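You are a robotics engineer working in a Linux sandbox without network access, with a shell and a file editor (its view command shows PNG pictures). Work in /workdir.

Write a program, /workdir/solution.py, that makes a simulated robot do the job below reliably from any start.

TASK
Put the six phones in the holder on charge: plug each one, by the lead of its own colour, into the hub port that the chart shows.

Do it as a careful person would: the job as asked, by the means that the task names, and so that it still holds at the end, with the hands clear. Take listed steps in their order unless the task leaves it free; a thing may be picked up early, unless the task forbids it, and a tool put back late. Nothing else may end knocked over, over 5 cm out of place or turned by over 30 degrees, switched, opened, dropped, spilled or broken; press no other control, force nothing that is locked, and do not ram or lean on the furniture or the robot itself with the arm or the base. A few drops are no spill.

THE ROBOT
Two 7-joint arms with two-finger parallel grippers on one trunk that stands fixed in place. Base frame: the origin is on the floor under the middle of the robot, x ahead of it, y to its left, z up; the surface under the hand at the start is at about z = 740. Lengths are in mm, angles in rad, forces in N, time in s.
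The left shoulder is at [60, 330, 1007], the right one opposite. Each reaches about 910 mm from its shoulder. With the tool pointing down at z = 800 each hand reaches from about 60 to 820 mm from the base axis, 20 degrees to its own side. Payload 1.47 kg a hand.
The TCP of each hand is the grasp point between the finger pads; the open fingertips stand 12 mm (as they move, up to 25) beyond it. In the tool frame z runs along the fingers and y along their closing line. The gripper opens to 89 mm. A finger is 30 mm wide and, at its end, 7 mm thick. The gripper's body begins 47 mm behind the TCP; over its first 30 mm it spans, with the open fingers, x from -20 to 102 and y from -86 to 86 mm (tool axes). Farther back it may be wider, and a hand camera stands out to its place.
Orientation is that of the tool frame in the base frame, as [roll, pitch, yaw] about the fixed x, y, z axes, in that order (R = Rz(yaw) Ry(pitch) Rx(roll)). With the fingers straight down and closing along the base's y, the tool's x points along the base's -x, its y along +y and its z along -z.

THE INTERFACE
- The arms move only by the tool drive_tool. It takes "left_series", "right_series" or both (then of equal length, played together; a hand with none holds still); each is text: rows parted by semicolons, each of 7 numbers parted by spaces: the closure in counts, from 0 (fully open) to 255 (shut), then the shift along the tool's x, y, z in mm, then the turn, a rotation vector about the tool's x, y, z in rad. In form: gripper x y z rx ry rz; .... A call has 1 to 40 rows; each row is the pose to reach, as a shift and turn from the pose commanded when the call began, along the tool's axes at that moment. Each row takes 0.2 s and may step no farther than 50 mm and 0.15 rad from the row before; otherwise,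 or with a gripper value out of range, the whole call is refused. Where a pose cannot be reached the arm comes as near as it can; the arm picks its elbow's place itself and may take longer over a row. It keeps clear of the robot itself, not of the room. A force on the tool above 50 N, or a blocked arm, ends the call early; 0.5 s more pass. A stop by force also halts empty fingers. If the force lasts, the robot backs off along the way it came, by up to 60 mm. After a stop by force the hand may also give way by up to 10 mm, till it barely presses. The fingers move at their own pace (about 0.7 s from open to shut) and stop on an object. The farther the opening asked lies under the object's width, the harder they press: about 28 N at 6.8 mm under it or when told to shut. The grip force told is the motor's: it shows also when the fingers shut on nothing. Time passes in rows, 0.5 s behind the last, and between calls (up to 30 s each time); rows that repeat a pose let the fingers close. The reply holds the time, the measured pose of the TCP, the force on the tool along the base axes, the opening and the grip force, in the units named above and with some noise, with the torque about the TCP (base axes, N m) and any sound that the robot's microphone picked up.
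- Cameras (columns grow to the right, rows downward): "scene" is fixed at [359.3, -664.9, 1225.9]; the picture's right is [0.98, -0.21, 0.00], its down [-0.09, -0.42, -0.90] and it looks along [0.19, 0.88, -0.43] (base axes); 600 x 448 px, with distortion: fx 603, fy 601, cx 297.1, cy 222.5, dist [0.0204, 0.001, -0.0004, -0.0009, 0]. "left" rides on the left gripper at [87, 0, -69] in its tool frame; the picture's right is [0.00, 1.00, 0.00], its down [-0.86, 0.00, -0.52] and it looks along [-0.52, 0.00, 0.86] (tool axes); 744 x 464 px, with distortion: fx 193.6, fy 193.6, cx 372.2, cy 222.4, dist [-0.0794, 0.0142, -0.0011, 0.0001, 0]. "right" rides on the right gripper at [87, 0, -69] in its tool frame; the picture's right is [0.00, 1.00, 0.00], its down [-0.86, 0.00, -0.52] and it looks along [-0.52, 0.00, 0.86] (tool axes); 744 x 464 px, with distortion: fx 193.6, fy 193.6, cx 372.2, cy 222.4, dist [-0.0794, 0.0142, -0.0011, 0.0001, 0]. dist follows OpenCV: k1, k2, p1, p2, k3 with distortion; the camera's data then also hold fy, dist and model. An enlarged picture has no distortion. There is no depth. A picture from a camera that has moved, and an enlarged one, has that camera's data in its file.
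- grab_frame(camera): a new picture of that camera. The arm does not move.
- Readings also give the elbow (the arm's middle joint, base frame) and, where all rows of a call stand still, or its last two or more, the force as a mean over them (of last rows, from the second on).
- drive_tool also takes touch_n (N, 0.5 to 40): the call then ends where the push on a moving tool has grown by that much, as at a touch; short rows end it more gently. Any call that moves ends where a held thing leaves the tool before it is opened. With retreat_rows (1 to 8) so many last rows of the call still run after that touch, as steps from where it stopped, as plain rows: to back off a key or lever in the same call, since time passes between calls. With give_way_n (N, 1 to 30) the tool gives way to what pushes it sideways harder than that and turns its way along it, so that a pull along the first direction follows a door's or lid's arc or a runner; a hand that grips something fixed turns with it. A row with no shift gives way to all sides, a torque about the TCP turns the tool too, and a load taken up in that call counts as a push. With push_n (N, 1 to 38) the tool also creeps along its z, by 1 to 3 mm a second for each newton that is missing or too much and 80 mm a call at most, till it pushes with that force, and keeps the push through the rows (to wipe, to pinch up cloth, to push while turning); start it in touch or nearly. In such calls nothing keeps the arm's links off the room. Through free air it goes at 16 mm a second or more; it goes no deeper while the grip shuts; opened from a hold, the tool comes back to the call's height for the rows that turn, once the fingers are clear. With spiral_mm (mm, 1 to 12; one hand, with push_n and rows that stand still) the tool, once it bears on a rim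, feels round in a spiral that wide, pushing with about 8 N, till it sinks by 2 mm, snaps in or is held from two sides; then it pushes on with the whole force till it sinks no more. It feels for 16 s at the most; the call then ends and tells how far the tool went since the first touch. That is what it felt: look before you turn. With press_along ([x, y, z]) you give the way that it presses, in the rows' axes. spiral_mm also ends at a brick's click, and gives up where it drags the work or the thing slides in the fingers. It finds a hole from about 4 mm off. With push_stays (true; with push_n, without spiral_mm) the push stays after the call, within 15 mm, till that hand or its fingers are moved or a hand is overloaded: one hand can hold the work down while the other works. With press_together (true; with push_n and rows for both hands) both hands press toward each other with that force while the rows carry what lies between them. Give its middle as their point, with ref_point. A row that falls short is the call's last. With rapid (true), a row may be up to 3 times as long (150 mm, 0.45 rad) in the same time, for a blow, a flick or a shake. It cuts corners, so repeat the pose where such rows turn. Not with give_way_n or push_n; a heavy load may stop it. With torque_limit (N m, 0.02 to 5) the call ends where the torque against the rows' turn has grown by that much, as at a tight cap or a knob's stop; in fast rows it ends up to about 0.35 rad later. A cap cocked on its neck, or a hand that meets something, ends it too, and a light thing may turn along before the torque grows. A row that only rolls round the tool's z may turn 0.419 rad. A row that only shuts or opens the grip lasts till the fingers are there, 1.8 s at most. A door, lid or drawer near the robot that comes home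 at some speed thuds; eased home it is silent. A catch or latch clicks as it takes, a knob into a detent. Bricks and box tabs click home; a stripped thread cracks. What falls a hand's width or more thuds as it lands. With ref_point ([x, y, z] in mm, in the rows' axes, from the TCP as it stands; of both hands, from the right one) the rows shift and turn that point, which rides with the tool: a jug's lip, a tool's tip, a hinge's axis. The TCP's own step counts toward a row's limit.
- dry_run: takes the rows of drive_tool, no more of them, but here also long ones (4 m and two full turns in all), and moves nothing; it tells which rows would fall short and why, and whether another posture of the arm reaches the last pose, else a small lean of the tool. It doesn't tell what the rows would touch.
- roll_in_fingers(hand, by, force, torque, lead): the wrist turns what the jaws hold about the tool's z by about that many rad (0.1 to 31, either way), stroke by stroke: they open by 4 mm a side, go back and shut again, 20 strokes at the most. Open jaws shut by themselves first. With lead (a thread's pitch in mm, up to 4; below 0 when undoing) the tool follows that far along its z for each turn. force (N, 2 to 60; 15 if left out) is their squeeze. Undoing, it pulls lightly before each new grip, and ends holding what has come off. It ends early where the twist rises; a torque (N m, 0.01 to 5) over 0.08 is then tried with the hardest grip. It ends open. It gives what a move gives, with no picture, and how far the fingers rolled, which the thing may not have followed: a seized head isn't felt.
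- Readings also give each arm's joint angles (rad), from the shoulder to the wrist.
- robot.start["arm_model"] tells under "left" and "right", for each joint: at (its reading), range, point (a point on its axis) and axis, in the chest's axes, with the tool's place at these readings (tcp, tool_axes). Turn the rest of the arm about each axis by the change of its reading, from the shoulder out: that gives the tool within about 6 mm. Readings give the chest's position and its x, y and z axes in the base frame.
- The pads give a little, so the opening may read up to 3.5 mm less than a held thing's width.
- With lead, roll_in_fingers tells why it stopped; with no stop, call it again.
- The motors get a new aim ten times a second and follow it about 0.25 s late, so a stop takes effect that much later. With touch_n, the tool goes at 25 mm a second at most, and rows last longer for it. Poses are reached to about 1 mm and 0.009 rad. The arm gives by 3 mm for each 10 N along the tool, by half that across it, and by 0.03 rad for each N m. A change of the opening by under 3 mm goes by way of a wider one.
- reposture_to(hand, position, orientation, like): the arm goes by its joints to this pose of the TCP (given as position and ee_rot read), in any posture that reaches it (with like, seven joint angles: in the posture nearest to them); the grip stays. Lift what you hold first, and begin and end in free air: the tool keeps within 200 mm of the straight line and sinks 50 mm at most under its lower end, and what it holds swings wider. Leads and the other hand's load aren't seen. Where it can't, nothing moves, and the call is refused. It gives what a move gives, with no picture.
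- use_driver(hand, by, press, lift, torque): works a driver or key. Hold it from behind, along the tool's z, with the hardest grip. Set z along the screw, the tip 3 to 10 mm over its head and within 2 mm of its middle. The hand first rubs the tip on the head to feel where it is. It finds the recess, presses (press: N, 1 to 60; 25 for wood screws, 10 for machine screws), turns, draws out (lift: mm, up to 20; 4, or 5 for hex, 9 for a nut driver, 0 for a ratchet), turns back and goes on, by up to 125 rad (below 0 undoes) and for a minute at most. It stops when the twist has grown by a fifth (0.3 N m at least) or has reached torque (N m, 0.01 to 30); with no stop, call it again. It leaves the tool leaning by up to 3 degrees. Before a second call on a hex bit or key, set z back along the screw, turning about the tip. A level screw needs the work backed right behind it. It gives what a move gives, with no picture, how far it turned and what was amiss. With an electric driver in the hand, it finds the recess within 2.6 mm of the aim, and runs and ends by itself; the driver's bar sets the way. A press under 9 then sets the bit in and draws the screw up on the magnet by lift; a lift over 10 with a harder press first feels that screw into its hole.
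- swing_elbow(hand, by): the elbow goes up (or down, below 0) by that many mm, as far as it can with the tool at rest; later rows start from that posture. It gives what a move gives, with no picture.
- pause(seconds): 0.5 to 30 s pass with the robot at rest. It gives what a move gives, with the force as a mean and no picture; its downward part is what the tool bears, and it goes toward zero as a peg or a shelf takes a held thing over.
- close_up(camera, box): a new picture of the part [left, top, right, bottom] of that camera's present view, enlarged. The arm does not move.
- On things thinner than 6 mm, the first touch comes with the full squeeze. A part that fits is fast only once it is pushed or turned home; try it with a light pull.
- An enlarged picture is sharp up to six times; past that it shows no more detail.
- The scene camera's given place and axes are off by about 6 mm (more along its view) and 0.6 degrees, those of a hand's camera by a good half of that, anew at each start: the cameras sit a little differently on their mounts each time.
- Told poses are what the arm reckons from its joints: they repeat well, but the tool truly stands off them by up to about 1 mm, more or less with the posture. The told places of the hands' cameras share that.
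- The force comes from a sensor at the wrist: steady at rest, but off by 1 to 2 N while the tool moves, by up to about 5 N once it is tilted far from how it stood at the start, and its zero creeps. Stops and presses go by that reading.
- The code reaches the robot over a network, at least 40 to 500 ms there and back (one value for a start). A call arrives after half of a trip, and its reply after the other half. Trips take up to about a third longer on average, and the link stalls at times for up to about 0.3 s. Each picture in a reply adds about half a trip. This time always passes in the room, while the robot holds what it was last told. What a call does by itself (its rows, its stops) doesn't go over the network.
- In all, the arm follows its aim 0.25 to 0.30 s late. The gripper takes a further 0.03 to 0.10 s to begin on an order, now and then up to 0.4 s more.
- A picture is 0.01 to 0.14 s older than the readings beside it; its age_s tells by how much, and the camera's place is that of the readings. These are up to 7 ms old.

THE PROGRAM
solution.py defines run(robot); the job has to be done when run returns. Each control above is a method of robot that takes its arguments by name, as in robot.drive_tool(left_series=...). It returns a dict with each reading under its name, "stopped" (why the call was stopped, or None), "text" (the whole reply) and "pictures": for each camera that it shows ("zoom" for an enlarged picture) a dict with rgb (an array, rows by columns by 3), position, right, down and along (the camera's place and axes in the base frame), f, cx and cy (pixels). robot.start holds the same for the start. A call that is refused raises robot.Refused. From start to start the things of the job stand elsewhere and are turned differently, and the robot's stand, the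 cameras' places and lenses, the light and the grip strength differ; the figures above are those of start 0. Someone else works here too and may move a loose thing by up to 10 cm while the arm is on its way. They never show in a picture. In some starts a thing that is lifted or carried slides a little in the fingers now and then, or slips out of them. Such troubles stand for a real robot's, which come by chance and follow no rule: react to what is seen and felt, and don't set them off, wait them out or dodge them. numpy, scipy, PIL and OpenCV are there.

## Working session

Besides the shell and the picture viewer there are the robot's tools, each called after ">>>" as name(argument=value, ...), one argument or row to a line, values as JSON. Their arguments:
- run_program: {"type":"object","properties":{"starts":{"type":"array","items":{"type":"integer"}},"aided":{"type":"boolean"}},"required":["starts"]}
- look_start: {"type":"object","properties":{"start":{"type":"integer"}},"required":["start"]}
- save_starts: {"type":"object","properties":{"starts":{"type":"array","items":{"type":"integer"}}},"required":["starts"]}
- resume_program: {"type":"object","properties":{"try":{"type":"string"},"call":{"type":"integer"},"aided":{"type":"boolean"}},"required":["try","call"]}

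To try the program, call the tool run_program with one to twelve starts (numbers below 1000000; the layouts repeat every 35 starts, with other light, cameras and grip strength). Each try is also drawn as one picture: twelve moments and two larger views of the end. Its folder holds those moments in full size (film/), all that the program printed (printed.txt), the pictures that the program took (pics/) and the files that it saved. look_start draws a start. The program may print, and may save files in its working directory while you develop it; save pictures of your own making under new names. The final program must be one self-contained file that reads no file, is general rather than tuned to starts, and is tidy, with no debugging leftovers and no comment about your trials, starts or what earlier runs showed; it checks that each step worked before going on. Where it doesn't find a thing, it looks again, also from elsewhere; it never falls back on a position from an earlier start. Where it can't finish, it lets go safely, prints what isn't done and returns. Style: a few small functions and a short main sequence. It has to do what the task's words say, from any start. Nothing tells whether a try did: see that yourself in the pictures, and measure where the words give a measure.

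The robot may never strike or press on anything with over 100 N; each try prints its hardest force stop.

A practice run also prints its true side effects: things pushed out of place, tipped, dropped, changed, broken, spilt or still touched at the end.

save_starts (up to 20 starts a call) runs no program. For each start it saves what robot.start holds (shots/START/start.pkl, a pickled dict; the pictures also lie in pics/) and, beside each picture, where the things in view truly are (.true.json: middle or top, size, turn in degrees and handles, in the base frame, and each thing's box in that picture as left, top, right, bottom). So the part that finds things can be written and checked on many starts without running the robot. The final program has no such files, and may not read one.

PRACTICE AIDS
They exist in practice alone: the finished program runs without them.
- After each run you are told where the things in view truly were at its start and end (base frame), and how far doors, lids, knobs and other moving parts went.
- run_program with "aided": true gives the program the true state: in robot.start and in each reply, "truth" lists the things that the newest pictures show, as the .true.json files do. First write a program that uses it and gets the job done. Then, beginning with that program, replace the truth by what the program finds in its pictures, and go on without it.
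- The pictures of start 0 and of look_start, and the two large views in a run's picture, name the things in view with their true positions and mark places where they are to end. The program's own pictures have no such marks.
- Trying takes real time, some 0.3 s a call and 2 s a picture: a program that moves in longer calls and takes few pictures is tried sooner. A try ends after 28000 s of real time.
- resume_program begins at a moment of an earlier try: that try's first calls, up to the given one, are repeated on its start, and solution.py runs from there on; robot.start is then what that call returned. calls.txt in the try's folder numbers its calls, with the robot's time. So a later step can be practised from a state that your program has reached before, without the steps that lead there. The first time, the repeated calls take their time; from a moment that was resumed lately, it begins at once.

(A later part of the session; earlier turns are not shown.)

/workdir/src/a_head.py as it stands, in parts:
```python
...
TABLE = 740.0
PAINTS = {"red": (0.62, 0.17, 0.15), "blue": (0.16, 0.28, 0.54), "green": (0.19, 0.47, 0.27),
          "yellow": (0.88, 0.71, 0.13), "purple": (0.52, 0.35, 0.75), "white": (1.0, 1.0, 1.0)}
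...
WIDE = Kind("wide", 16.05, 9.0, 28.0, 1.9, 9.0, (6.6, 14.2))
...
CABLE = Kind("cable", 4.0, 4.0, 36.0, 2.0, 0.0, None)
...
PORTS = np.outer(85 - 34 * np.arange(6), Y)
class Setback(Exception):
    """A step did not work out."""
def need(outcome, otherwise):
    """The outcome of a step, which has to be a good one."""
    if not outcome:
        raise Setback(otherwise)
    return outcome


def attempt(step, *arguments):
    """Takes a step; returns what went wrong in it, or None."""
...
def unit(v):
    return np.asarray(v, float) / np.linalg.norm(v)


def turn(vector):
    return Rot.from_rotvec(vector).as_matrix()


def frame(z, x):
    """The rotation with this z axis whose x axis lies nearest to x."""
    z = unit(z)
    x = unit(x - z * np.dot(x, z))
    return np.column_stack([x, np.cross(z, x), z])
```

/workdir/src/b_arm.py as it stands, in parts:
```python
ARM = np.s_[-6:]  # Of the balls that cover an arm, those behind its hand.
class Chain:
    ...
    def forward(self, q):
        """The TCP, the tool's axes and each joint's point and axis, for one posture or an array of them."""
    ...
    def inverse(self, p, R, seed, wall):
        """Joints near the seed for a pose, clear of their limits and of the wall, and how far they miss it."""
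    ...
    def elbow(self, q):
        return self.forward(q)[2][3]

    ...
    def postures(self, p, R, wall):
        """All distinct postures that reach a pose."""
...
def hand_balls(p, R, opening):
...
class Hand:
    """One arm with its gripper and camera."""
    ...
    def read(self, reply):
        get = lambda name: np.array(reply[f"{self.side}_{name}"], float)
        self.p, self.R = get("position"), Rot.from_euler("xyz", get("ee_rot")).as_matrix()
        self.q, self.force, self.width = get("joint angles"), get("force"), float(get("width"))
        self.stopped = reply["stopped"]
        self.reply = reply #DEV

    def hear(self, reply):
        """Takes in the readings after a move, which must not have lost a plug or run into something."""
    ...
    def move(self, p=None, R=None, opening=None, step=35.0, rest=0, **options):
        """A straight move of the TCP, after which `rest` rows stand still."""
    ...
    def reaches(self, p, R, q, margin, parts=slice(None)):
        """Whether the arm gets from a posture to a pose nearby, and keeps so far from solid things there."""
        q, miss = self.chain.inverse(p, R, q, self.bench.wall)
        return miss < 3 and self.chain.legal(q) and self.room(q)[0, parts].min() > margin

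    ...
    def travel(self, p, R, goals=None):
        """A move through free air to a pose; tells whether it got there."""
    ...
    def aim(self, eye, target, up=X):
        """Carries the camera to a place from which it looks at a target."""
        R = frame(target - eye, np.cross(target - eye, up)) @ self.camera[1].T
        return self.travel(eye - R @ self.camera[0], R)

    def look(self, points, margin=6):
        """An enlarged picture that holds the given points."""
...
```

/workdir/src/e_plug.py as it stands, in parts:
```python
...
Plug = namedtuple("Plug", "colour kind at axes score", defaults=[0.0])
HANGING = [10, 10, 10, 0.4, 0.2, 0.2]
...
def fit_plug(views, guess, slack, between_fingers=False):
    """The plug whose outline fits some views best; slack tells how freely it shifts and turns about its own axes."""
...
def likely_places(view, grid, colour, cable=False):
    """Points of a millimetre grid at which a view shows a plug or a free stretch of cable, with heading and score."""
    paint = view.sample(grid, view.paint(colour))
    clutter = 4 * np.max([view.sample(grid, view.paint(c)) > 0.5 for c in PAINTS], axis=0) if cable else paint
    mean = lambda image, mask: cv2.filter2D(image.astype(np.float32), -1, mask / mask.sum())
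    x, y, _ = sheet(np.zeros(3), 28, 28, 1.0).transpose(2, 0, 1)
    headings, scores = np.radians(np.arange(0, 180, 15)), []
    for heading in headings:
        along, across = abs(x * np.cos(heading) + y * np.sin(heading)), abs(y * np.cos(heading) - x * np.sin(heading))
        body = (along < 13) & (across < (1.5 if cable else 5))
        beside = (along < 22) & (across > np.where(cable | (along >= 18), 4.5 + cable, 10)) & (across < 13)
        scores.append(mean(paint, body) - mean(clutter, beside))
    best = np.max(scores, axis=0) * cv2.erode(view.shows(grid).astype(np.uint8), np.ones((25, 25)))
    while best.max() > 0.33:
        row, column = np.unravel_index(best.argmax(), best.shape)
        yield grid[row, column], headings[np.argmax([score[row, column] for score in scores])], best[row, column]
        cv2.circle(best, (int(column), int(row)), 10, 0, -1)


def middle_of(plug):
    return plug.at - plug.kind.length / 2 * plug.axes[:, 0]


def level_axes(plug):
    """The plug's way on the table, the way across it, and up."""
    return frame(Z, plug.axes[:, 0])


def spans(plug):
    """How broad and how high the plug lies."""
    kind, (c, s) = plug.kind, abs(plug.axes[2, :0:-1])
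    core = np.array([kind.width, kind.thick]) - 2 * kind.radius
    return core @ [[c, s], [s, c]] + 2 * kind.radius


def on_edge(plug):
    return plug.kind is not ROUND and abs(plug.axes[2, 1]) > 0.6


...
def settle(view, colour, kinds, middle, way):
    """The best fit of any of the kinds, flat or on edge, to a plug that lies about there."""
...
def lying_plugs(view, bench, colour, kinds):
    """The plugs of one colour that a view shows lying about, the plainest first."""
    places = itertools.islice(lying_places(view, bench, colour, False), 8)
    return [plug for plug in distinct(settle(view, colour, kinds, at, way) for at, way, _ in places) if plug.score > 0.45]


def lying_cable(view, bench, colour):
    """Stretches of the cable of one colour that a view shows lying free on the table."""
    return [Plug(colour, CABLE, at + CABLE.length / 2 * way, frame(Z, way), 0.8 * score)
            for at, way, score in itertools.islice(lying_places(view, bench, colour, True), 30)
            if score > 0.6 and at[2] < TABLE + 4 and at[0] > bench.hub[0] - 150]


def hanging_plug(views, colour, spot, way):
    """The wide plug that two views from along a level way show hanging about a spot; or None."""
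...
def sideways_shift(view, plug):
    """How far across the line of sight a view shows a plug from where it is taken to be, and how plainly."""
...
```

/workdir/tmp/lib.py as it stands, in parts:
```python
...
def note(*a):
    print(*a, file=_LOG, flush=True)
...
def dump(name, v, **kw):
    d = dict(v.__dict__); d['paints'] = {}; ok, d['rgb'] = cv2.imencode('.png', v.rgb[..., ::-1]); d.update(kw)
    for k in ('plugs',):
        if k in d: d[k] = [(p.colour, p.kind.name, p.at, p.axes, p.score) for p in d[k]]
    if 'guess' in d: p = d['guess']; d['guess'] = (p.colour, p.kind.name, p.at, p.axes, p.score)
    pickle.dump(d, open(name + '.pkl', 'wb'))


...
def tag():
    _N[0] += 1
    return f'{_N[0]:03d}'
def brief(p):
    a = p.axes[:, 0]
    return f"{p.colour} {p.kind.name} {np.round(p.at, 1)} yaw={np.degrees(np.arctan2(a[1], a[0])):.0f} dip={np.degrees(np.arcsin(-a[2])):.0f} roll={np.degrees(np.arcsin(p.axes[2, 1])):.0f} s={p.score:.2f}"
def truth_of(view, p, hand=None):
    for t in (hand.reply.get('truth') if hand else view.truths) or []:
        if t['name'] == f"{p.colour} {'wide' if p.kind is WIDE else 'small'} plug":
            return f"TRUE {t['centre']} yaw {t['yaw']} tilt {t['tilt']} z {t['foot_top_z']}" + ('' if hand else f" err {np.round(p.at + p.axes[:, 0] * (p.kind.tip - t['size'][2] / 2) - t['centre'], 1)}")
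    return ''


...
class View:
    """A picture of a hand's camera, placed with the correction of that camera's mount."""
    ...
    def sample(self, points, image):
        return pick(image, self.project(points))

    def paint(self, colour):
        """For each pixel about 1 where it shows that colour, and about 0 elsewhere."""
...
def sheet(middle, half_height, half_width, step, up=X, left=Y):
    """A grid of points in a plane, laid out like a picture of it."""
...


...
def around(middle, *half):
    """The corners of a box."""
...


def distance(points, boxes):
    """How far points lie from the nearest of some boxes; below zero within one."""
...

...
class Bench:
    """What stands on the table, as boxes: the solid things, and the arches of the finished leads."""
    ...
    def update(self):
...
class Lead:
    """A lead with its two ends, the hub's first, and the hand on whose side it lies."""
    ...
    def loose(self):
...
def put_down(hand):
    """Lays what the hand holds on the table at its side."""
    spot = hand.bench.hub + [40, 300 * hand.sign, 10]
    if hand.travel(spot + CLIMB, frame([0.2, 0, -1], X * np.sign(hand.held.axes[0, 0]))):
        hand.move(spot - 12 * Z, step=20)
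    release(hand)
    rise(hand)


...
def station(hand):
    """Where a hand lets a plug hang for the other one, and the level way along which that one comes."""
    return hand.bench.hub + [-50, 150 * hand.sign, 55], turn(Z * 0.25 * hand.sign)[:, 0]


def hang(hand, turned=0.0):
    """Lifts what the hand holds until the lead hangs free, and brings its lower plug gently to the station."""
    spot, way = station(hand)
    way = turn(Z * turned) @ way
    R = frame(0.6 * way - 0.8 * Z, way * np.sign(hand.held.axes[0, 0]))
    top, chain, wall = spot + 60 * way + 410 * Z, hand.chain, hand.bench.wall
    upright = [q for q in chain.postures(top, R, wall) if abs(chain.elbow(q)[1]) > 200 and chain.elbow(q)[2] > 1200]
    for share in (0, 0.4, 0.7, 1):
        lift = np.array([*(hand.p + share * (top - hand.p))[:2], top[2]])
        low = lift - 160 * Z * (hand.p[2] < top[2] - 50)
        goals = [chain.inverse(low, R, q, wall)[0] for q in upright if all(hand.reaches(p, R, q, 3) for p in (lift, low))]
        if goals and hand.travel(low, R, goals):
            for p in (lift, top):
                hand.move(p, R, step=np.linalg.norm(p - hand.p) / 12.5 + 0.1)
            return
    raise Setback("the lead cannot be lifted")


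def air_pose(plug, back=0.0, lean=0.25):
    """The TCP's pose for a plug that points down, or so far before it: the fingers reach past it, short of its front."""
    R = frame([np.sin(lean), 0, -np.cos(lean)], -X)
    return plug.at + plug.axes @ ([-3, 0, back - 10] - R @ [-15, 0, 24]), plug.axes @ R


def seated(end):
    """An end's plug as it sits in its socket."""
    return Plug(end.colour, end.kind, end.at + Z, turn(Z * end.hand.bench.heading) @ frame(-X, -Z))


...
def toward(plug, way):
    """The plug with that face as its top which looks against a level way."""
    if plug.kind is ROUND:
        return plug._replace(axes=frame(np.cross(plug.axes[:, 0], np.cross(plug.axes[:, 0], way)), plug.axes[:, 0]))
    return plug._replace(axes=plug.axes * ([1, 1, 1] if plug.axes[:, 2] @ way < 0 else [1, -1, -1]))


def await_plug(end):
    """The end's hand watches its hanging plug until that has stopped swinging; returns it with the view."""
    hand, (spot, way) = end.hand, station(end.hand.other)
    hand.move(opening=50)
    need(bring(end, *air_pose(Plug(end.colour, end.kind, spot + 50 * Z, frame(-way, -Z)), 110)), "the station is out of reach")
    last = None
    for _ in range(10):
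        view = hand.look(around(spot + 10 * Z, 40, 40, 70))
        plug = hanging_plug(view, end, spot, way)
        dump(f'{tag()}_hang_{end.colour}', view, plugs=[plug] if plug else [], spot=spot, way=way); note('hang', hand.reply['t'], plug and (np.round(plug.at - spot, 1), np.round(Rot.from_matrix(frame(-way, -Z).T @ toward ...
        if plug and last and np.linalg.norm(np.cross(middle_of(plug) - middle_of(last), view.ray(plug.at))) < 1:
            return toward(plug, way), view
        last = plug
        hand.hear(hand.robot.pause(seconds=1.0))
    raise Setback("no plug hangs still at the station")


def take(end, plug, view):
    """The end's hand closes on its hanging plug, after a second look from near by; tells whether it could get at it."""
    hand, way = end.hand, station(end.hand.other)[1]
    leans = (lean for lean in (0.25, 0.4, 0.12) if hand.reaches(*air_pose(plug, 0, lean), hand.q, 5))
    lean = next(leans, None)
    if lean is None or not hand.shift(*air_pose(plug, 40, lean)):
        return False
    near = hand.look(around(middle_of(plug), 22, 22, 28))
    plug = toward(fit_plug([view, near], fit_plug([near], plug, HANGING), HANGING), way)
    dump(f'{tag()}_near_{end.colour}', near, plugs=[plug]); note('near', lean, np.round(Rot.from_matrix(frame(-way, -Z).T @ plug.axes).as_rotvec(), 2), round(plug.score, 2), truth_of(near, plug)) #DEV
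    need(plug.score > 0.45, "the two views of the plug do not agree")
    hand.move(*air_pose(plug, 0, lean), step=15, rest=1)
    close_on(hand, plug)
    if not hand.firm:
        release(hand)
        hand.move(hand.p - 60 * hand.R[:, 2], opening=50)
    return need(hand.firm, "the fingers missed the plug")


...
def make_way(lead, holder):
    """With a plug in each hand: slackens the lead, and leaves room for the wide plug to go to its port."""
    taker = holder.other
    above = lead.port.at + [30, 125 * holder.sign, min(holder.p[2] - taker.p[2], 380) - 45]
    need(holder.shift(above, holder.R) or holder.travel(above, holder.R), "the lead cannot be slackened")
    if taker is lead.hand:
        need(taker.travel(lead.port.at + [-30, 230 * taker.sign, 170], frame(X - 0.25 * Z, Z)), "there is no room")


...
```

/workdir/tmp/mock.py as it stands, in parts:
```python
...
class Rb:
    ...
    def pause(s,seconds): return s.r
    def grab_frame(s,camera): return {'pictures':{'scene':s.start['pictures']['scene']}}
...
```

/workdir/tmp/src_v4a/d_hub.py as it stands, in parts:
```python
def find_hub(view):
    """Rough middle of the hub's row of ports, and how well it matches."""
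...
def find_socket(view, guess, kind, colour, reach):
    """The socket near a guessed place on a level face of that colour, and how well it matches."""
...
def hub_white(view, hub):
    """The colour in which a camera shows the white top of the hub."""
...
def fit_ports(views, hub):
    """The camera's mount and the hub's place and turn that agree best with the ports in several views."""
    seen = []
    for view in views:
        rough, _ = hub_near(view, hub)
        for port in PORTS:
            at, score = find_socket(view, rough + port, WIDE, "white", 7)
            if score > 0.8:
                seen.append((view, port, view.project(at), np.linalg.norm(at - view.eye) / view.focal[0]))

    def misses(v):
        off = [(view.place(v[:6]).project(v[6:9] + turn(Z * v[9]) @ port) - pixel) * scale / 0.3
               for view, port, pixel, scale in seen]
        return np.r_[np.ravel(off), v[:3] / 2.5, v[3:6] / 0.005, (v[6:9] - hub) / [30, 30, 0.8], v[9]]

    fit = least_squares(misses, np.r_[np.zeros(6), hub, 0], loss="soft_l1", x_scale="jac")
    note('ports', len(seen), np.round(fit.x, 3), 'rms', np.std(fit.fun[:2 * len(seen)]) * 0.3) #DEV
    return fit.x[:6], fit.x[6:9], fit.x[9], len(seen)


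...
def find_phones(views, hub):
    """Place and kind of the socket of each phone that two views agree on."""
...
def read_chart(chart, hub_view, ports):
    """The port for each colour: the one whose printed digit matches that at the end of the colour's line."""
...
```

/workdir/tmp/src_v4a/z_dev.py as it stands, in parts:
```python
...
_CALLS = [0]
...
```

View /workdir/tmp/a.png

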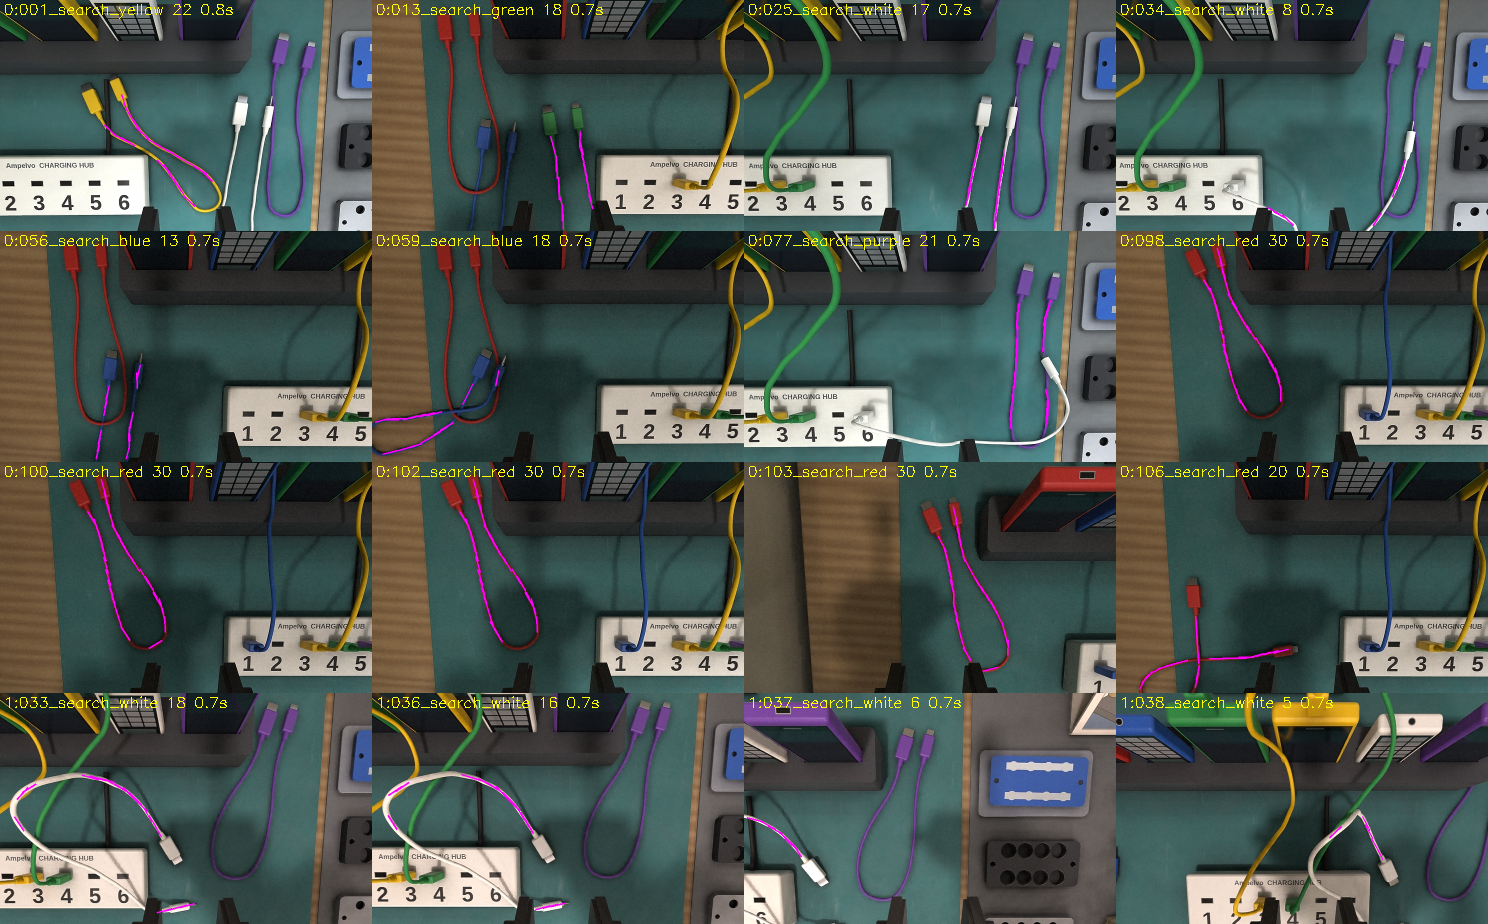

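```bash
cd /workdir; python3 - <<'E'
f='src/e_plug.py'; s=open(f).read()
a='beside = (along < 22) & (across > np.where(cable | (along >= 18), 4.5 + cable, 10)) & (across < 13)'
assert a in s; open(f,'w').write(s.replace(a,'beside = (along < 22) & (across < 13) & (across > (5 if cable else np.where(along < 18, 10, 4.5)))'))
E
cat > src/f_survey.py <<'E'
def rise(hand, height=TABLE + 175):
    if hand.p[2] < height:
        hand.move(np.array([*hand.p[:2], height]), step=25)


def park(hand):
    """Takes the hand up and out of the way."""
    place = hand.bench.hub + [-140, 290 * hand.sign, 260]
    if np.linalg.norm(hand.p - place) > 20:
        rise(hand)
        hand.travel(place, frame([0.2, 0, -1], X))


def sight_hub(hands):
    """A first place for the hub, from the pictures at the start or else from above the table."""
    hub, score = max((find_hub(View(hand.lens, hand)) for hand in hands), key=lambda found: found[1])
    for eye in ([480, 0, 1080], [420, -100, 1120], [540, 60, 1120]):
        if score < 0.62 and hands[0].aim(np.array(eye), np.array([*eye[:2], TABLE])):
            hub, score = find_hub(hands[0].look(around(np.array([*eye[:2], TABLE]), 400, 400, 0)))
    need(score >= 0.62, "the hub is not to be seen")
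    return hub


def calibrate(hand):
    """Finds the camera's mount and colour cast, and the hub, from three views of the ports; returns the first."""
    bench, views, side = hand.bench, [], hand.sign * Y
    for eye, target, up in ((-60 * X + 70 * side + 200 * Z, -60 * X + 70 * side, X),
                            (-110 * X + 20 * side + 190 * Z, 30 * X + 20 * side, X),
                            (-100 * X + 60 * side + 190 * Z, 40 * X + 60 * side, -X)):
        if hand.aim(bench.hub + eye, bench.hub + target, up):
            views.append(hand.look(around(bench.hub - 15 * X, 35, 125, 0)))
    hand.white = hub_white(need(views, "the hub is out of reach")[0], bench.hub)
    for view in views:
        view.white = hand.white
    hand.mount, bench.hub, heading = fit_ports(views, bench.hub)
    bench.heading = heading if abs(heading) > 0.02 else 0.0
    bench.update()
    return views[0].place(hand.mount)


def survey_phones(hand):
    """The sockets of the phones on the hand's side, from as many views as it takes."""
    hub, views, phones = hand.bench.hub, [], {}
    for x, y in ((130, 50), (130, 150), (100, 100), (150, 0)):
        if 2 * len(phones) < len(PAINTS) and hand.aim(hub + [x, y * hand.sign, 290], hub + [x + 30, y * hand.sign, 0]):
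            views.append(hand.look(around(hub + [160, 110 * hand.sign, 95], 20, 115, 0)))
            phones = {c: s for c, s in find_phones(views, hub).items() if (s[0][1] - hub[1]) * hand.sign > 0}
    return phones


def survey_chart(hand, hub_view):
    """The port for each colour."""
    bench = hand.bench
    for eye in ([0, 0, 290], [40, -50, 320], [-40, 30, 260]):
        if hand.aim(bench.hub + eye, bench.hub + [330, 0, 50]):
            chart = hand.look(bench.hub + np.array([[290, 280, 80], [290, -280, 80], [370, 0, 370]]))
            ports = read_chart(chart, hub_view, bench.hub + PORTS @ turn(Z * bench.heading).T)
            if ports:
                return ports
    raise Setback("the chart cannot be read")


def survey(hands):
    """Finds the hub, the phones and the chart, and lists the leads from the middle outward."""
    bench, phones = hands[0].bench, {}
    if bench.hub is None:
        bench.hub = sight_hub(hands)
        bench.update()
    for hand in hands:
        park(hand.other)
        hub_view = calibrate(hand)
        phones[hand] = survey_phones(hand)
    ports = survey_chart(hand, hub_view)
    leads = [Lead(hand, colour, ports[colour], *socket) for hand in hands for colour, socket in phones[hand].items()]
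    bench.leads = sorted(leads, key=lambda lead: abs(lead.phone.at[1] - bench.hub[1] + 15))
    bench.update()
    need(len(leads) == len(PAINTS), "its phone is not to be seen")


def sits(view, end):
    """Whether a view shows an end's plug standing over its socket."""
    body = sheet(end.at + 20 * Z, 6, 3, 1.0, Z, Y)
    dump(f'{tag()}_inspect_{end.colour}', view, socket=end.at); note('inspect', end, round(find_socket(view, end.at, end.kind, end.face, 3)[1], 2), round(float(view.sample(body, view.paint(end.colour)).mean()), 2)) #DEV
    return find_socket(view, end.at, end.kind, end.face, 3)[1] < 0.85 and view.sample(body, view.paint(end.colour)).max() > 0.3


def inspect(hand):
    """Looks whether the plugs of the leads on the hand's side are still in their sockets."""
    bench = hand.bench
    park(hand.other)
    need(hand.aim(bench.hub + [0, 70 * hand.sign, 330], bench.hub + [70, 70 * hand.sign, 0]), "there is no view")
    for end in (end for lead in bench.leads if lead.hand is hand for end in lead.ends if end.done):
        end.done = sits(hand.look(around(end.at + 15 * Z, 15, 15, 25)), end)
    bench.update()


E
python3 - <<'E'
f='/workdir/src/d_hub.py'; s=open(f).read()
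s=s.replace('''
    def misses(v):
        off = [(view''','''    need(len(seen) >= 9, "the hub's ports are not to be seen")

    def misses(v):
        off = [(view''').replace('return fit.x[:6], fit.x[6:9], fit.x[9], len(seen)','return fit.x[:6], fit.x[6:9], fit.x[9]')
open(f,'w').write(s)
E
cat > src/g_pick.py <<'E'
# A grip on a lying plug: with the camera over its lead (1) or over its tip (-1), and the tool's lean and roll.
Grip = namedtuple("Grip", "way lean roll")
FIRM_GRIPS = [Grip(1, lean, roll) for roll in (0, 0.12, -0.12) for lean in (0.21, 0.32, 0.45)]
TURNED_GRIPS = [Grip(-1, lean, 0) for lean in (0, 0.25)]
CLIMB = 150 * Z


def search(lead):
    """Where the lead can be picked up, the best first: by the plug that is wanted, by the other, by its cable."""
    wanted, found = lead.loose[-1], []
    hand, spots = wanted.hand, [(40, 160), (70, 290), (70, 30), (-70, 220), (-70, 20)]
    for x, y in reversed(spots) if lead.moved else spots:
        spot = hand.bench.hub + [x, y * hand.sign, -30]
        if not any(plug.kind is wanted.kind and plug.score > 0.6 for plug in found) and hand.aim(spot + 300 * Z, spot - 40 * X):
            view = hand.look(around(spot + 30 * X, 130, 170, 0))
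            found += lying_plugs(view, hand.bench, lead.colour, [end.kind for end in lead.loose])
            dump(f'{tag()}_search_{lead.colour}', view, plugs=found); note('search', x, y, [brief(p) for p in found if p.kind is not CABLE][-3:]) #DEV
            found += lying_cable(view, hand.bench, lead.colour)
    tries = lambda plug: sum(np.linalg.norm(middle_of(plug) - at) < 15 for at in lead.tried)
    return sorted(found, key=lambda plug: 0.3 * ((plug.kind is not wanted.kind) + (plug.kind is CABLE) + 1.5 * tries(plug)) - plug.score)


def grips_for(lead, plug):
    """The plug that is wanted is only taken so that it can be plugged in, the rest only from a lead that is all loose."""
    if plug.kind is lead.loose[-1].kind:
        return [] if on_edge(plug) else FIRM_GRIPS
    return FIRM_GRIPS[:3] + TURNED_GRIPS if lead.loose == lead.ends else []


def gap(plug):
    """How far the fingers are open when they come down."""
    return max(spans(plug)[0] + 6, 13)


def grip_pose(plug, grip):
    """The TCP's pose for a lying plug: leaning over its lead, with the fingers short of its front."""
    R = turn(X * grip.roll) @ frame([np.sin(grip.lean), 0, -np.cos(grip.lean)], -grip.way * X)
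    corners = around(24 * Z, 15, gap(plug) / 2 + 6, 0) @ R.T
    p = [plug.kind.length / 2 - 3.5 - corners[:, 0].max(), 24 * -R[1, 2], -spans(plug)[1] / 2 - corners[:, 2].min()]
    return middle_of(plug) + level_axes(plug) @ p, level_axes(plug) @ R


def postures_for(hand, p, R, opening):
    """Postures from which the hand can come down to a low pose, if that is clear of everything."""
    middles, radii = hand_balls(p + np.outer([3, 30, 60, 90], Z), R, opening)
    if (distance(middles, hand.bench.boxes) - radii).min() < 1:
        return []
    return [q for q in hand.chain.postures(p + CLIMB, R, hand.bench.wall) if hand.reaches(p, R, q, 3, ARM)]


def approach(lead, plugs):
    """Takes the hand over the first of the plugs that has a grip clear of everything; returns the plug and that grip."""
    hand = lead.loose[-1].hand
    for plug in plugs:
        for grip in grips_for(lead, plug):
            p, R = grip_pose(plug, grip)
            if hand.travel(p + CLIMB, R, postures_for(hand, p, R, gap(plug))):
                note('grip', plug.kind.name, grip) #DEV
                lead.tried.append(middle_of(plug))
                hand.move(p + 45 * Z, R, step=30)
                return plug, grip
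    raise Setback("it lies out of sight or out of reach")


def close_look(lead, plug):
    """The plug, or the stretch of cable, as it shows from just above."""
    hand = lead.loose[-1].hand
    view = hand.look(around(middle_of(plug), 36, 36, 0))
    if plug.kind is CABLE:
        stretches = lying_cable(view, hand.bench, lead.colour)
        seen = [s if s.axes[:, 0] @ plug.axes[:, 0] > 0 else flipped(s) for s in stretches]
    else:
        middle = middle_of(plug) - (view.eye - plug.at) / (view.eye - plug.at)[2] * (spans(plug)[1] - plug.kind.thick) / 2
        seen = [settle(view, plug.colour, [end.kind for end in lead.loose], middle, level_axes(plug)[:, 0])]
    dump(f'{tag()}_close_{plug.colour}', view, plugs=seen, guess=plug); [note('close', brief(s), 'moved', np.round(s.at - plug.at, 1), truth_of(view, s)) for s in sorted(seen, key=lambda s: np.linalg.norm(s.at - plug.at))[:1]] #DEV
    seen = need([s for s in seen if s.score > 0.4], "it does not lie where it seemed to")
    return min(seen, key=lambda s: np.linalg.norm(s.at - plug.at))


def reach_for(lead):
    """Brings the hand over a lead, anew if that lies otherwise than it seemed; returns the plug and the grip for it."""
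    plugs = search(lead)
    for _ in range(3):
        first, grip = approach(lead, plugs)
        plug = close_look(lead, first)
        if np.linalg.norm(plug.at - first.at) < 12 and plug.axes[:, 0] @ first.axes[:, 0] > 0.9 and grip in grips_for(lead, plug):
            return plug, grip
        rise(lead.loose[-1].hand)
        plugs = [plug] + [other for other in plugs if other is not first]
    raise Setback("it does not lie where it seemed to")


def touch_down(hand, p, R, opening):
    """Lowers the fingers to the table beside a plug."""
    hand.move(p + 16 * Z, R, opening, step=20, rest=1)
    hand.move(p - 4 * Z, R, step=3, touch_n=3)
    note('touch', round(hand.p[2] - p[2], 1)) #DEV
    need(hand.p[2] < p[2] + 2.8, "something lies close beside it")
    hand.move(np.array([*p[:2], hand.p[2] + 0.7]))


def close_on(hand, plug):
    """Closes the fingers on a plug, which they turn square to them."""
    at, way = (hand.R.T @ v * [1, 0, 1] for v in (middle_of(plug) - hand.p, plug.axes[:, 0]))
    hand.move(opening=0, rest=1)
    note('width', hand.width) #DEV
    need(hand.width > 1.5, "the fingers missed it")
    hand.held = plug._replace(at=at + plug.kind.length / 2 * unit(way), axes=frame(np.cross(way, Y), way))
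    hand.firm = -1.0 < hand.width - plug.kind.width < 0.6


def release(hand):
    """Opens the fingers a little."""
    hand.held = None
    hand.move(opening=hand.width + 6, rest=1)


def fetch(lead):
    """Picks a lead up from the table: by the plug that is wanted, else by whatever can be had."""
    wanted = lead.loose[-1]
    hand = wanted.hand
    park(hand.other)
    hand.move(opening=30)
    plug, grip = reach_for(lead)
    touch_down(hand, *grip_pose(plug, grip), gap(plug))
    close_on(hand, plug)
    hand.firm &= plug.kind is wanted.kind
    lead.moved, lead.tried = True, []
    rise(hand, hand.p[2] + CLIMB[2])


E
cat > src/h_hang.py <<'E'
def station(hand):
    """Where a hand lets a plug hang for the other one, and the level way along which that one comes."""
    spot = hand.bench.hub + [-50, 150 * hand.sign, 55]
    return spot, turn(Z * hand.sign * max(0.25, hand.sign * spot[1] / 620))[:, 0]


def trailing(hand, way, lean):
    """The tool's axes with which the held lead leaves the fingers backward from a level way."""
    return frame(lean * way - Z, way * np.sign(hand.held.axes[0, 0]))


def hang(hand, turned=0.0, offset=0.0):
    """Lifts what the hand holds until the lead hangs free, and brings its lower plug gently to the station."""
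    spot, way = station(hand)
    way = turn(Z * turned) @ way
    top, R, chain, wall = spot + offset + 60 * way + 410 * Z, trailing(hand, way, 0.75), hand.chain, hand.bench.wall
    upright = [q for q in chain.postures(top, R, wall) if abs(chain.elbow(q)[1]) > 200 and chain.elbow(q)[2] > 1200]
    for share in (0, 0.4, 0.7, 1):
        lift = np.array([*(hand.p + share * (top - hand.p))[:2], top[2]])
        low = lift - 160 * Z * (hand.p[2] < top[2] - 80)
        goals = [chain.inverse(low, R, q, wall)[0] for q in upright if all(hand.reaches(p, R, q, 3) for p in (lift, low))]
        if hand.travel(low, R, goals):
            for p in (lift, top):
                hand.move(p, R, step=np.linalg.norm(p - hand.p) / 12.5 + 0.1)
            return
    raise Setback("it cannot be lifted")


def put_down(hand):
    """Lays what the hand holds on the table at its side."""
    spot = hand.bench.hub + [-95, 290 * hand.sign, 0]
    if hand.travel(spot + CLIMB, trailing(hand, hand.sign * Y, 0.25)):
        hand.move(spot, step=20)
    release(hand)
    rise(hand)


def lay_out(hand):
    """Lays the lead that a hand holds straight along the clear strip before the hub, its free end first."""
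    start, way = hand.bench.hub + [-95, 0, 400], hand.sign * Y
    park(hand.other)
    hang(hand)
    if hand.travel(start, trailing(hand, way, 0.25)):
        hand.hear(hand.robot.pause(seconds=4.0))
        hand.move(start + 50 * way - 110 * Z, step=10)
    put_down(hand)


def air_pose(plug, back=0.0, lean=0.25):
    """The TCP's pose for a plug that points down, or so far before it: the fingers reach past it, short of its front."""
    R = frame([np.sin(lean), 0, -np.cos(lean)], -X)
    return plug.at + plug.axes @ ([-3, 0, back - 10] - R @ [-15, 0, 24]), plug.axes @ R


def seated(end):
    """An end's plug as it sits in its socket."""
    return Plug(end.colour, end.kind, end.at + Z, turn(Z * end.hand.bench.heading) @ frame(-X, -Z))


def bring(end, p, R):
    """Takes an end's hand to a pose, in a posture that gets to the socket, if it can with the lead passing inside."""
    hand, chain = end.hand, end.hand.chain
    goals = [q for q in chain.postures(p, R, hand.bench.wall) if hand.reaches(*air_pose(seated(end)), q, 10, ARM)]
    inward = [q for q in goals if (hand.sign * chain.forward(np.linspace(hand.q, q, 9))[1][:, 1, 0]).max() < 0.7]
    if not inward and hand.held: note('OUTWARD', end) #DEV
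    need(hand.travel(p, R, inward) or hand.travel(p, R, goals), "the hand cannot get there")


def toward(plug, way):
    """The plug with that face as its top which looks against a level way."""
    return plug._replace(axes=plug.axes * ([1, 1, 1] if plug.axes[:, 2] @ way < 0 else [1, -1, -1]))


def still_view(hand, points, colour):
    """A picture taken once nothing of that colour swings in it any more."""
    view = hand.look(points)
    for _ in range(12):
        hand.hear(hand.robot.pause(seconds=1.0))
        last, view = view, hand.look(points)
        note('hang', hand.reply['t'], (abs(view.paint(colour) - last.paint(colour)) > 0.5).mean().round(5)) #DEV
        if (abs(view.paint(colour) - last.paint(colour)) > 0.5).mean() < 0.002:
            break
    return view


def sight_hanging(end):
    """The end's hanging plug, from two views side by side, and the second of these."""
    hand, (spot, way) = end.hand, station(end.hand.other)
    p, R = air_pose(Plug(end.colour, end.kind, spot + 50 * Z, frame(-way, -Z)), 110)
    hand.move(opening=50)
    bring(end, p + 80 * hand.sign * np.cross(Z, way), R)
    views = [still_view(hand, around(spot + 10 * Z, 40, 40, 70), end.colour)]
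    hand.move(p, R, rest=1)
    views.append(hand.look(around(spot + 10 * Z, 40, 40, 70)))
    plug = hanging_plug(views, end.colour, spot, way)
    [dump(f'{tag()}_hang_{end.colour}', view, plugs=[plug] if plug else [], spot=spot, way=way) for view in views]; note('pair', plug and (np.round(plug.at - spot, 1), np.round(Rot.from_matrix(frame(-way, -Z).T @ toward(plug, way).axes).as_rotvec(), 2), round(plug.score, 2), truth_of(views[1], plug))) #DEV
    return toward(need(plug, "no plug hangs from it"), way), views[1]


def take(end, plug, view):
    """The end's hand closes on its hanging plug, after a look from near by; tells whether it could get at it."""
    hand, way = end.hand, station(end.hand.other)[1]
    lean = next((lean for lean in (0.25, 0.4, 0.12) if hand.reaches(*air_pose(plug, 0, lean), hand.q, 5)), None)
    if lean is None or not hand.shift(*air_pose(plug, 40, lean)):
        return False
    near = hand.look(around(middle_of(plug), 22, 22, 28))
    plug = toward(fit_plug([view, near], fit_plug([near], plug, HANGING), HANGING), way)
    dump(f'{tag()}_near_{end.colour}', near, plugs=[plug]); note('near', lean, np.round(Rot.from_matrix(frame(-way, -Z).T @ plug.axes).as_rotvec(), 2), round(plug.score, 2), truth_of(near, plug)) #DEV
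    need(plug.score > 0.4, "its plug does not hang where it seemed to")
    hand.move(*air_pose(plug, 0, lean), step=15, rest=1)
    close_on(hand, plug)
    return True


def hand_over(lead):
    """Lets the lead hang by its small plug, takes the wide one with the other hand, and slackens the lead."""
    holder, taker, turned, offset = lead.phone.hand, lead.port.hand, 0.0, np.zeros(3)
    spot, way = station(holder)
    for _ in range(3):
        hang(holder, turned, offset)
        plug, view = sight_hanging(lead.port)
        askew = np.arctan2(np.cross(way, -plug.axes[:, 2])[2], way @ -plug.axes[:, 2])
        if abs(askew) > 0.6:
            turned = ((turned - askew) * holder.sign + 2.3) % np.pi * holder.sign - 2.3 * holder.sign
        elif take(lead.port, plug, view):
            return
        else:
            offset += spot - plug.at
    raise Setback("its plug hangs out of reach")


def make_way(lead):
    """With a plug in each hand: slackens the lead, and leaves room for the wide plug to go to its port."""
    holder, taker = lead.phone.hand, lead.port.hand
    above = lead.port.at + [30, 125 * holder.sign, 335]
    if holder.p[2] > above[2] + 10 or np.linalg.norm(holder.p - above) > 20:
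        need(holder.shift(above, holder.R) or holder.travel(above, holder.R), "it cannot be slackened")


E
cat > src/i_seat.py <<'E'
def over(end, height, aside=0.0):
    """The TCP's pose that holds an end's plug upright, with its tip so high over its socket or a place beside that."""
    held = end.hand.held
    R = seated(end).axes @ held.axes.T
    return end.at + aside + height * Z - R @ (held.at + held.kind.tip * held.axes[:, 0]), R


def depth(end):
    """How far the plug's tip is below the rim of its socket."""
    return (over(end, 0)[0] - end.hand.p)[2]


def sight_held(hand):
    """Looks how the plug sits in the fingers, as far as that shows across the line of sight."""
    held = hand.held
    hand.firm &= abs(hand.width - held.kind.width) < 1.3
    need(hand.firm, "its plug has turned in the fingers")
    plug = held._replace(at=hand.p + hand.R @ held.at, axes=hand.R @ held.axes)
    view = hand.look(around(middle_of(plug), 14, 14, 24))
    shift, score = sideways_shift(view, plug)
    dump(f'{tag()}_held_{held.colour}', view, plugs=[plug._replace(at=plug.at + shift)], guess=plug); note('held', round(score, 2), 'moved', np.round(shift, 1), truth_of(view, plug)) #DEV
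    if score > 0.35:
        hand.held = held._replace(at=held.at + hand.R.T @ shift)


def feel_held(end, side):
    """Touches the plug's tip on the face beside its socket, which tells how it sits along the line of sight."""
    hand, aside = end.hand, side * (-14 * X if end.kind is WIDE else 12 * end.hand.sign * Y)
    hand.move(*over(end, 8, aside), step=20, rest=1)
    hand.move(*over(end, -10, aside), step=2, touch_n=3)
    note('poke', round(depth(end), 1), (hand.stopped or '')[:30]) #DEV
    need(hand.stopped, "the face round its socket is not to be felt")
    sight = middle_of(hand.held) - hand.camera[0]
    hand.held = hand.held._replace(at=hand.held.at + sight * depth(end) / (hand.R @ sight)[2])


def sight_socket(end):
    """Looks past the held plug where its socket is; tells whether that shows free."""
    end.hand.move(*over(end, 22), step=20, rest=1)
    view = end.hand.look(around(end.at + 15 * Z, 10, 14, 22))
    at, score = find_socket(view, end.at, end.kind, end.face, [7, 4])
    dump(f'{tag()}_socket_{end.colour}', view, socket=at); note('socket', np.round(at - end.at, 1), round(score, 2), 'HIDDEN' * (score < 0.75)) #DEV
    if score > 0.4 + 0.05 * np.linalg.norm(at - end.at):
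        end.at = at
    return score > 0.75


def sweep(end):
    """Wipes a cable that lies over the socket backward with the plug's tip."""
    for height, ahead in ((8, -20), (2, -20)):
        end.hand.move(*over(end, height, ahead * X), step=10)
    end.hand.move(*over(end, 2, 9 * X), step=4, touch_n=3)
    end.hand.move(*over(end, 2), step=5)


def regrip(hand, higher):
    """Takes hold of a standing plug anew, somewhat higher."""
    place, held = hand.p + higher * Z, hand.held
    release(hand)
    for _ in range(2):
        hand.move(place)
    hand.held = held._replace(at=held.at + higher * held.axes[:, 0])
    hand.move(opening=0, rest=1)


def push_home(end):
    """Feels for the socket under the plug and pushes it in, with a new grip if need be; tells whether it snapped in."""
    hand, before = end.hand, len(end.hand.bench.sounds)
    snapped = lambda: "snap" in hand.bench.sounds[before:]
    hand.move(push_n=18, press_along=(hand.R.T @ -Z).tolist(), rest=2, spiral_mm=2.5)
    note('SEAT', end, round(depth(end), 1), 'snap' * snapped(), [v for k, v in hand.reply.items() if 'first touch' in k], (hand.stopped or '')[30:90]) #DEV
    if not snapped() and 3.5 < depth(end) < end.kind.tip + 16:
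        regrip(hand, 4)
        note('AGAIN', hand.width) #DEV
        if not snapped():
            hand.move(push_n=24, press_along=(hand.R.T @ -Z).tolist(), rest=10)
    if snapped(): note('SNAPPED') #DEV
    return snapped()


def hover(end):
    """The pose over a socket from which the held plug shows against a dark ground."""
    return over(end, 85 if end.kind is WIDE else 58)


def seat(end, side):
    """Plugs in a plug that hovers over its socket; tells whether it sits."""
    hand = end.hand
    hand.move(*hover(end), step=15)
    sight_held(hand)
    free = sight_socket(end)
    feel_held(end, side)
    if not free:
        sweep(end)
    if free or sight_socket(end):
        hand.move(*over(end, 5), rest=1)
    else:
        sweep(end)
    hand.move(*over(end, -2), step=2, touch_n=3)
    note('rim', round(depth(end), 1), (hand.stopped or '')[:30]) #DEV
    sits = depth(end) > -1.8 and push_home(end)
    dump(f'{tag()}_seated_{end.colour}', view := hand.look(around(end.at + 15 * Z, 10, 14, 20))); note(truth_of(view, hand.held)) #DEV
    if not sits:
        hand.move(hand.p + (depth(end) + 12) * Z, step=8)
    return sits


def withdraw(hand):
    """Draws the fingers off a standing plug, and straight back from under its lead."""
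    hand.move(hand.p + 16 * Z, step=8)
    hand.move(hand.p + [-60, 0, 30], step=15)
    for x in hand.bench.hub[0] + np.array([-70, -30, 10]):
        place = np.array([x, hand.p[1], hand.bench.hub[2] + 175])
        if x < hand.p[0] and hand.reaches(place, hand.R, hand.q, 10) and hand.own_room(place, hand.R):
            return hand.move(place, step=20)


def plug_in(lead):
    """Plugs in the lead's next plug, which its hand holds, and lets go of it."""
    end = lead.loose[0]
    hand = end.hand
    if hand.other.held:
        make_way(lead)
    else:
        park(hand.other)
    bring(end, hover(end)[0] - 30 * X, hover(end)[1])
    end.done = need(seat(end, 1) or seat(end, -1), "its plug does not go in")
    release(hand)
    withdraw(hand)
    hand.bench.update()


def unplug(end):
    """Takes a wide plug out of the hub again, so that its lead can be lifted by it."""
    hand, plug = end.hand, seated(end)
    p, R = air_pose(plug)
    park(hand.other)
    hand.move(opening=plug.kind.width + 6)
    bring(end, p + [-60, 0, 40], R)
    for offset in ([-35, 0, 5], [0, 0, 0]):
        hand.move(p + offset, R, step=15, rest=1)
    end.done = False
    hand.bench.update()
    close_on(hand, plug)
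    hand.move(p + 16 * Z, step=4)
    hand.move(p + [-30, 0, 150], step=25)


def let_go(lead, hand):
    """Frees a hand without dropping the lead or pulling at a socket."""
    if hand.other.held or lead.phone.done:
        release(hand)
        hand.move(hand.p - 60 * hand.R[:, 2], opening=50)
    elif lead.port.done:
        put_down(hand)
    else:
        lay_out(hand)


def advance(lead, stuck):
    """Does the next thing that a lead needs; one that is stuck gets a fresh start."""
    held = [end for end in lead.ends if end.hand.held]
    amiss = [end for end in held if stuck or not end.hand.firm]
    note('=====', lead.colour, 'let_go' if amiss else 'plug_in' if held == lead.loose else 'hand_over' if held == [lead.phone] else 'let_go' if held else 'unplug' if stuck and lead.port.done else 'fetch', int(stuck), lead.hand.reply['t'], 'call', _CALLS[0]) #DEV
    if amiss:
        let_go(lead, amiss[0].hand)
    elif held == lead.loose:
        plug_in(lead)
    elif held == [lead.phone]:
        hand_over(lead)
    elif held:
        let_go(lead, lead.port.hand)
    elif stuck and lead.port.done:
        unplug(lead.port)
    else:
        fetch(lead)


def connect(lead):
    """Works on a lead until both of its plugs sit, or for so many steps; the hands end empty."""
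    misses, hands = 0, [end.hand for end in lead.ends]
    for _ in range(STEPS):
        if lead.done:
            return
        trouble = attempt(advance, lead, misses >= 2)
        misses, lead.trouble = (misses + 1, trouble) if trouble else (0, lead.trouble)
        for hand in hands:
            if trouble and not hand.held:
                attempt(rise, hand)
        if trouble or lead.done or lead.moved and not any(hand.held for hand in hands): dump(f'{tag()}_scene', View(lead.hand.robot.grab_frame(camera='scene')['pictures']['scene'], lead.hand)) #DEV
    for hand in hands:
        if hand.held and attempt(let_go, lead, hand):
            attempt(release, hand)


E
cat > src/y_main.py <<'E'
def run(robot):
    bench = Bench()
    left, right = hands = [Hand(robot, side, bench) for side in ("left", "right")]
    left.other, right.other = right, left
    trouble = attempt(survey, hands) and attempt(survey, hands)
    for _ in range(ROUNDS):
        for lead in bench.leads:
            pops = bench.sounds.count("pop")
            connect(lead)
            if bench.sounds.count("pop") > pops:
                inspect_all(hands)
        inspect_all(hands)
        if all(lead.done for lead in bench.leads):
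            break
    for hand in hands if bench.hub is not None else []:
        attempt(park, hand)
    report(bench, trouble)
E
grep -n "def facing" -A8 src/e_plug.py
```

```text
119:def facing(view, plug):
120-    """The plug turned so that its lead is behind it; scored down unless its colour fills it and ends at its tip."""
121-    paint = lambda *strip: view.sample(footprint(*strip), view.paint(plug.colour))
122-    tail = lambda plug: paint(plug, -plug.kind.length - 11, 8, 2).max(1).mean()
123-    other = plug._replace(at=plug.at - plug.kind.length * plug.axes[:, 0], axes=plug.axes * [-1, -1, 1])
124-    best = max(plug, other, key=tail)
125-    filled = paint(best, -plug.kind.length / 2, 11, 3).mean()
126-    beyond = paint(best, 15, 2, 4).max(1).mean()
127-    return best._replace(score=best.score * min(1, 0.4 + tail(best)) * min(1, 0.3 + filled) * (1 - 0.5 * beyond))
```

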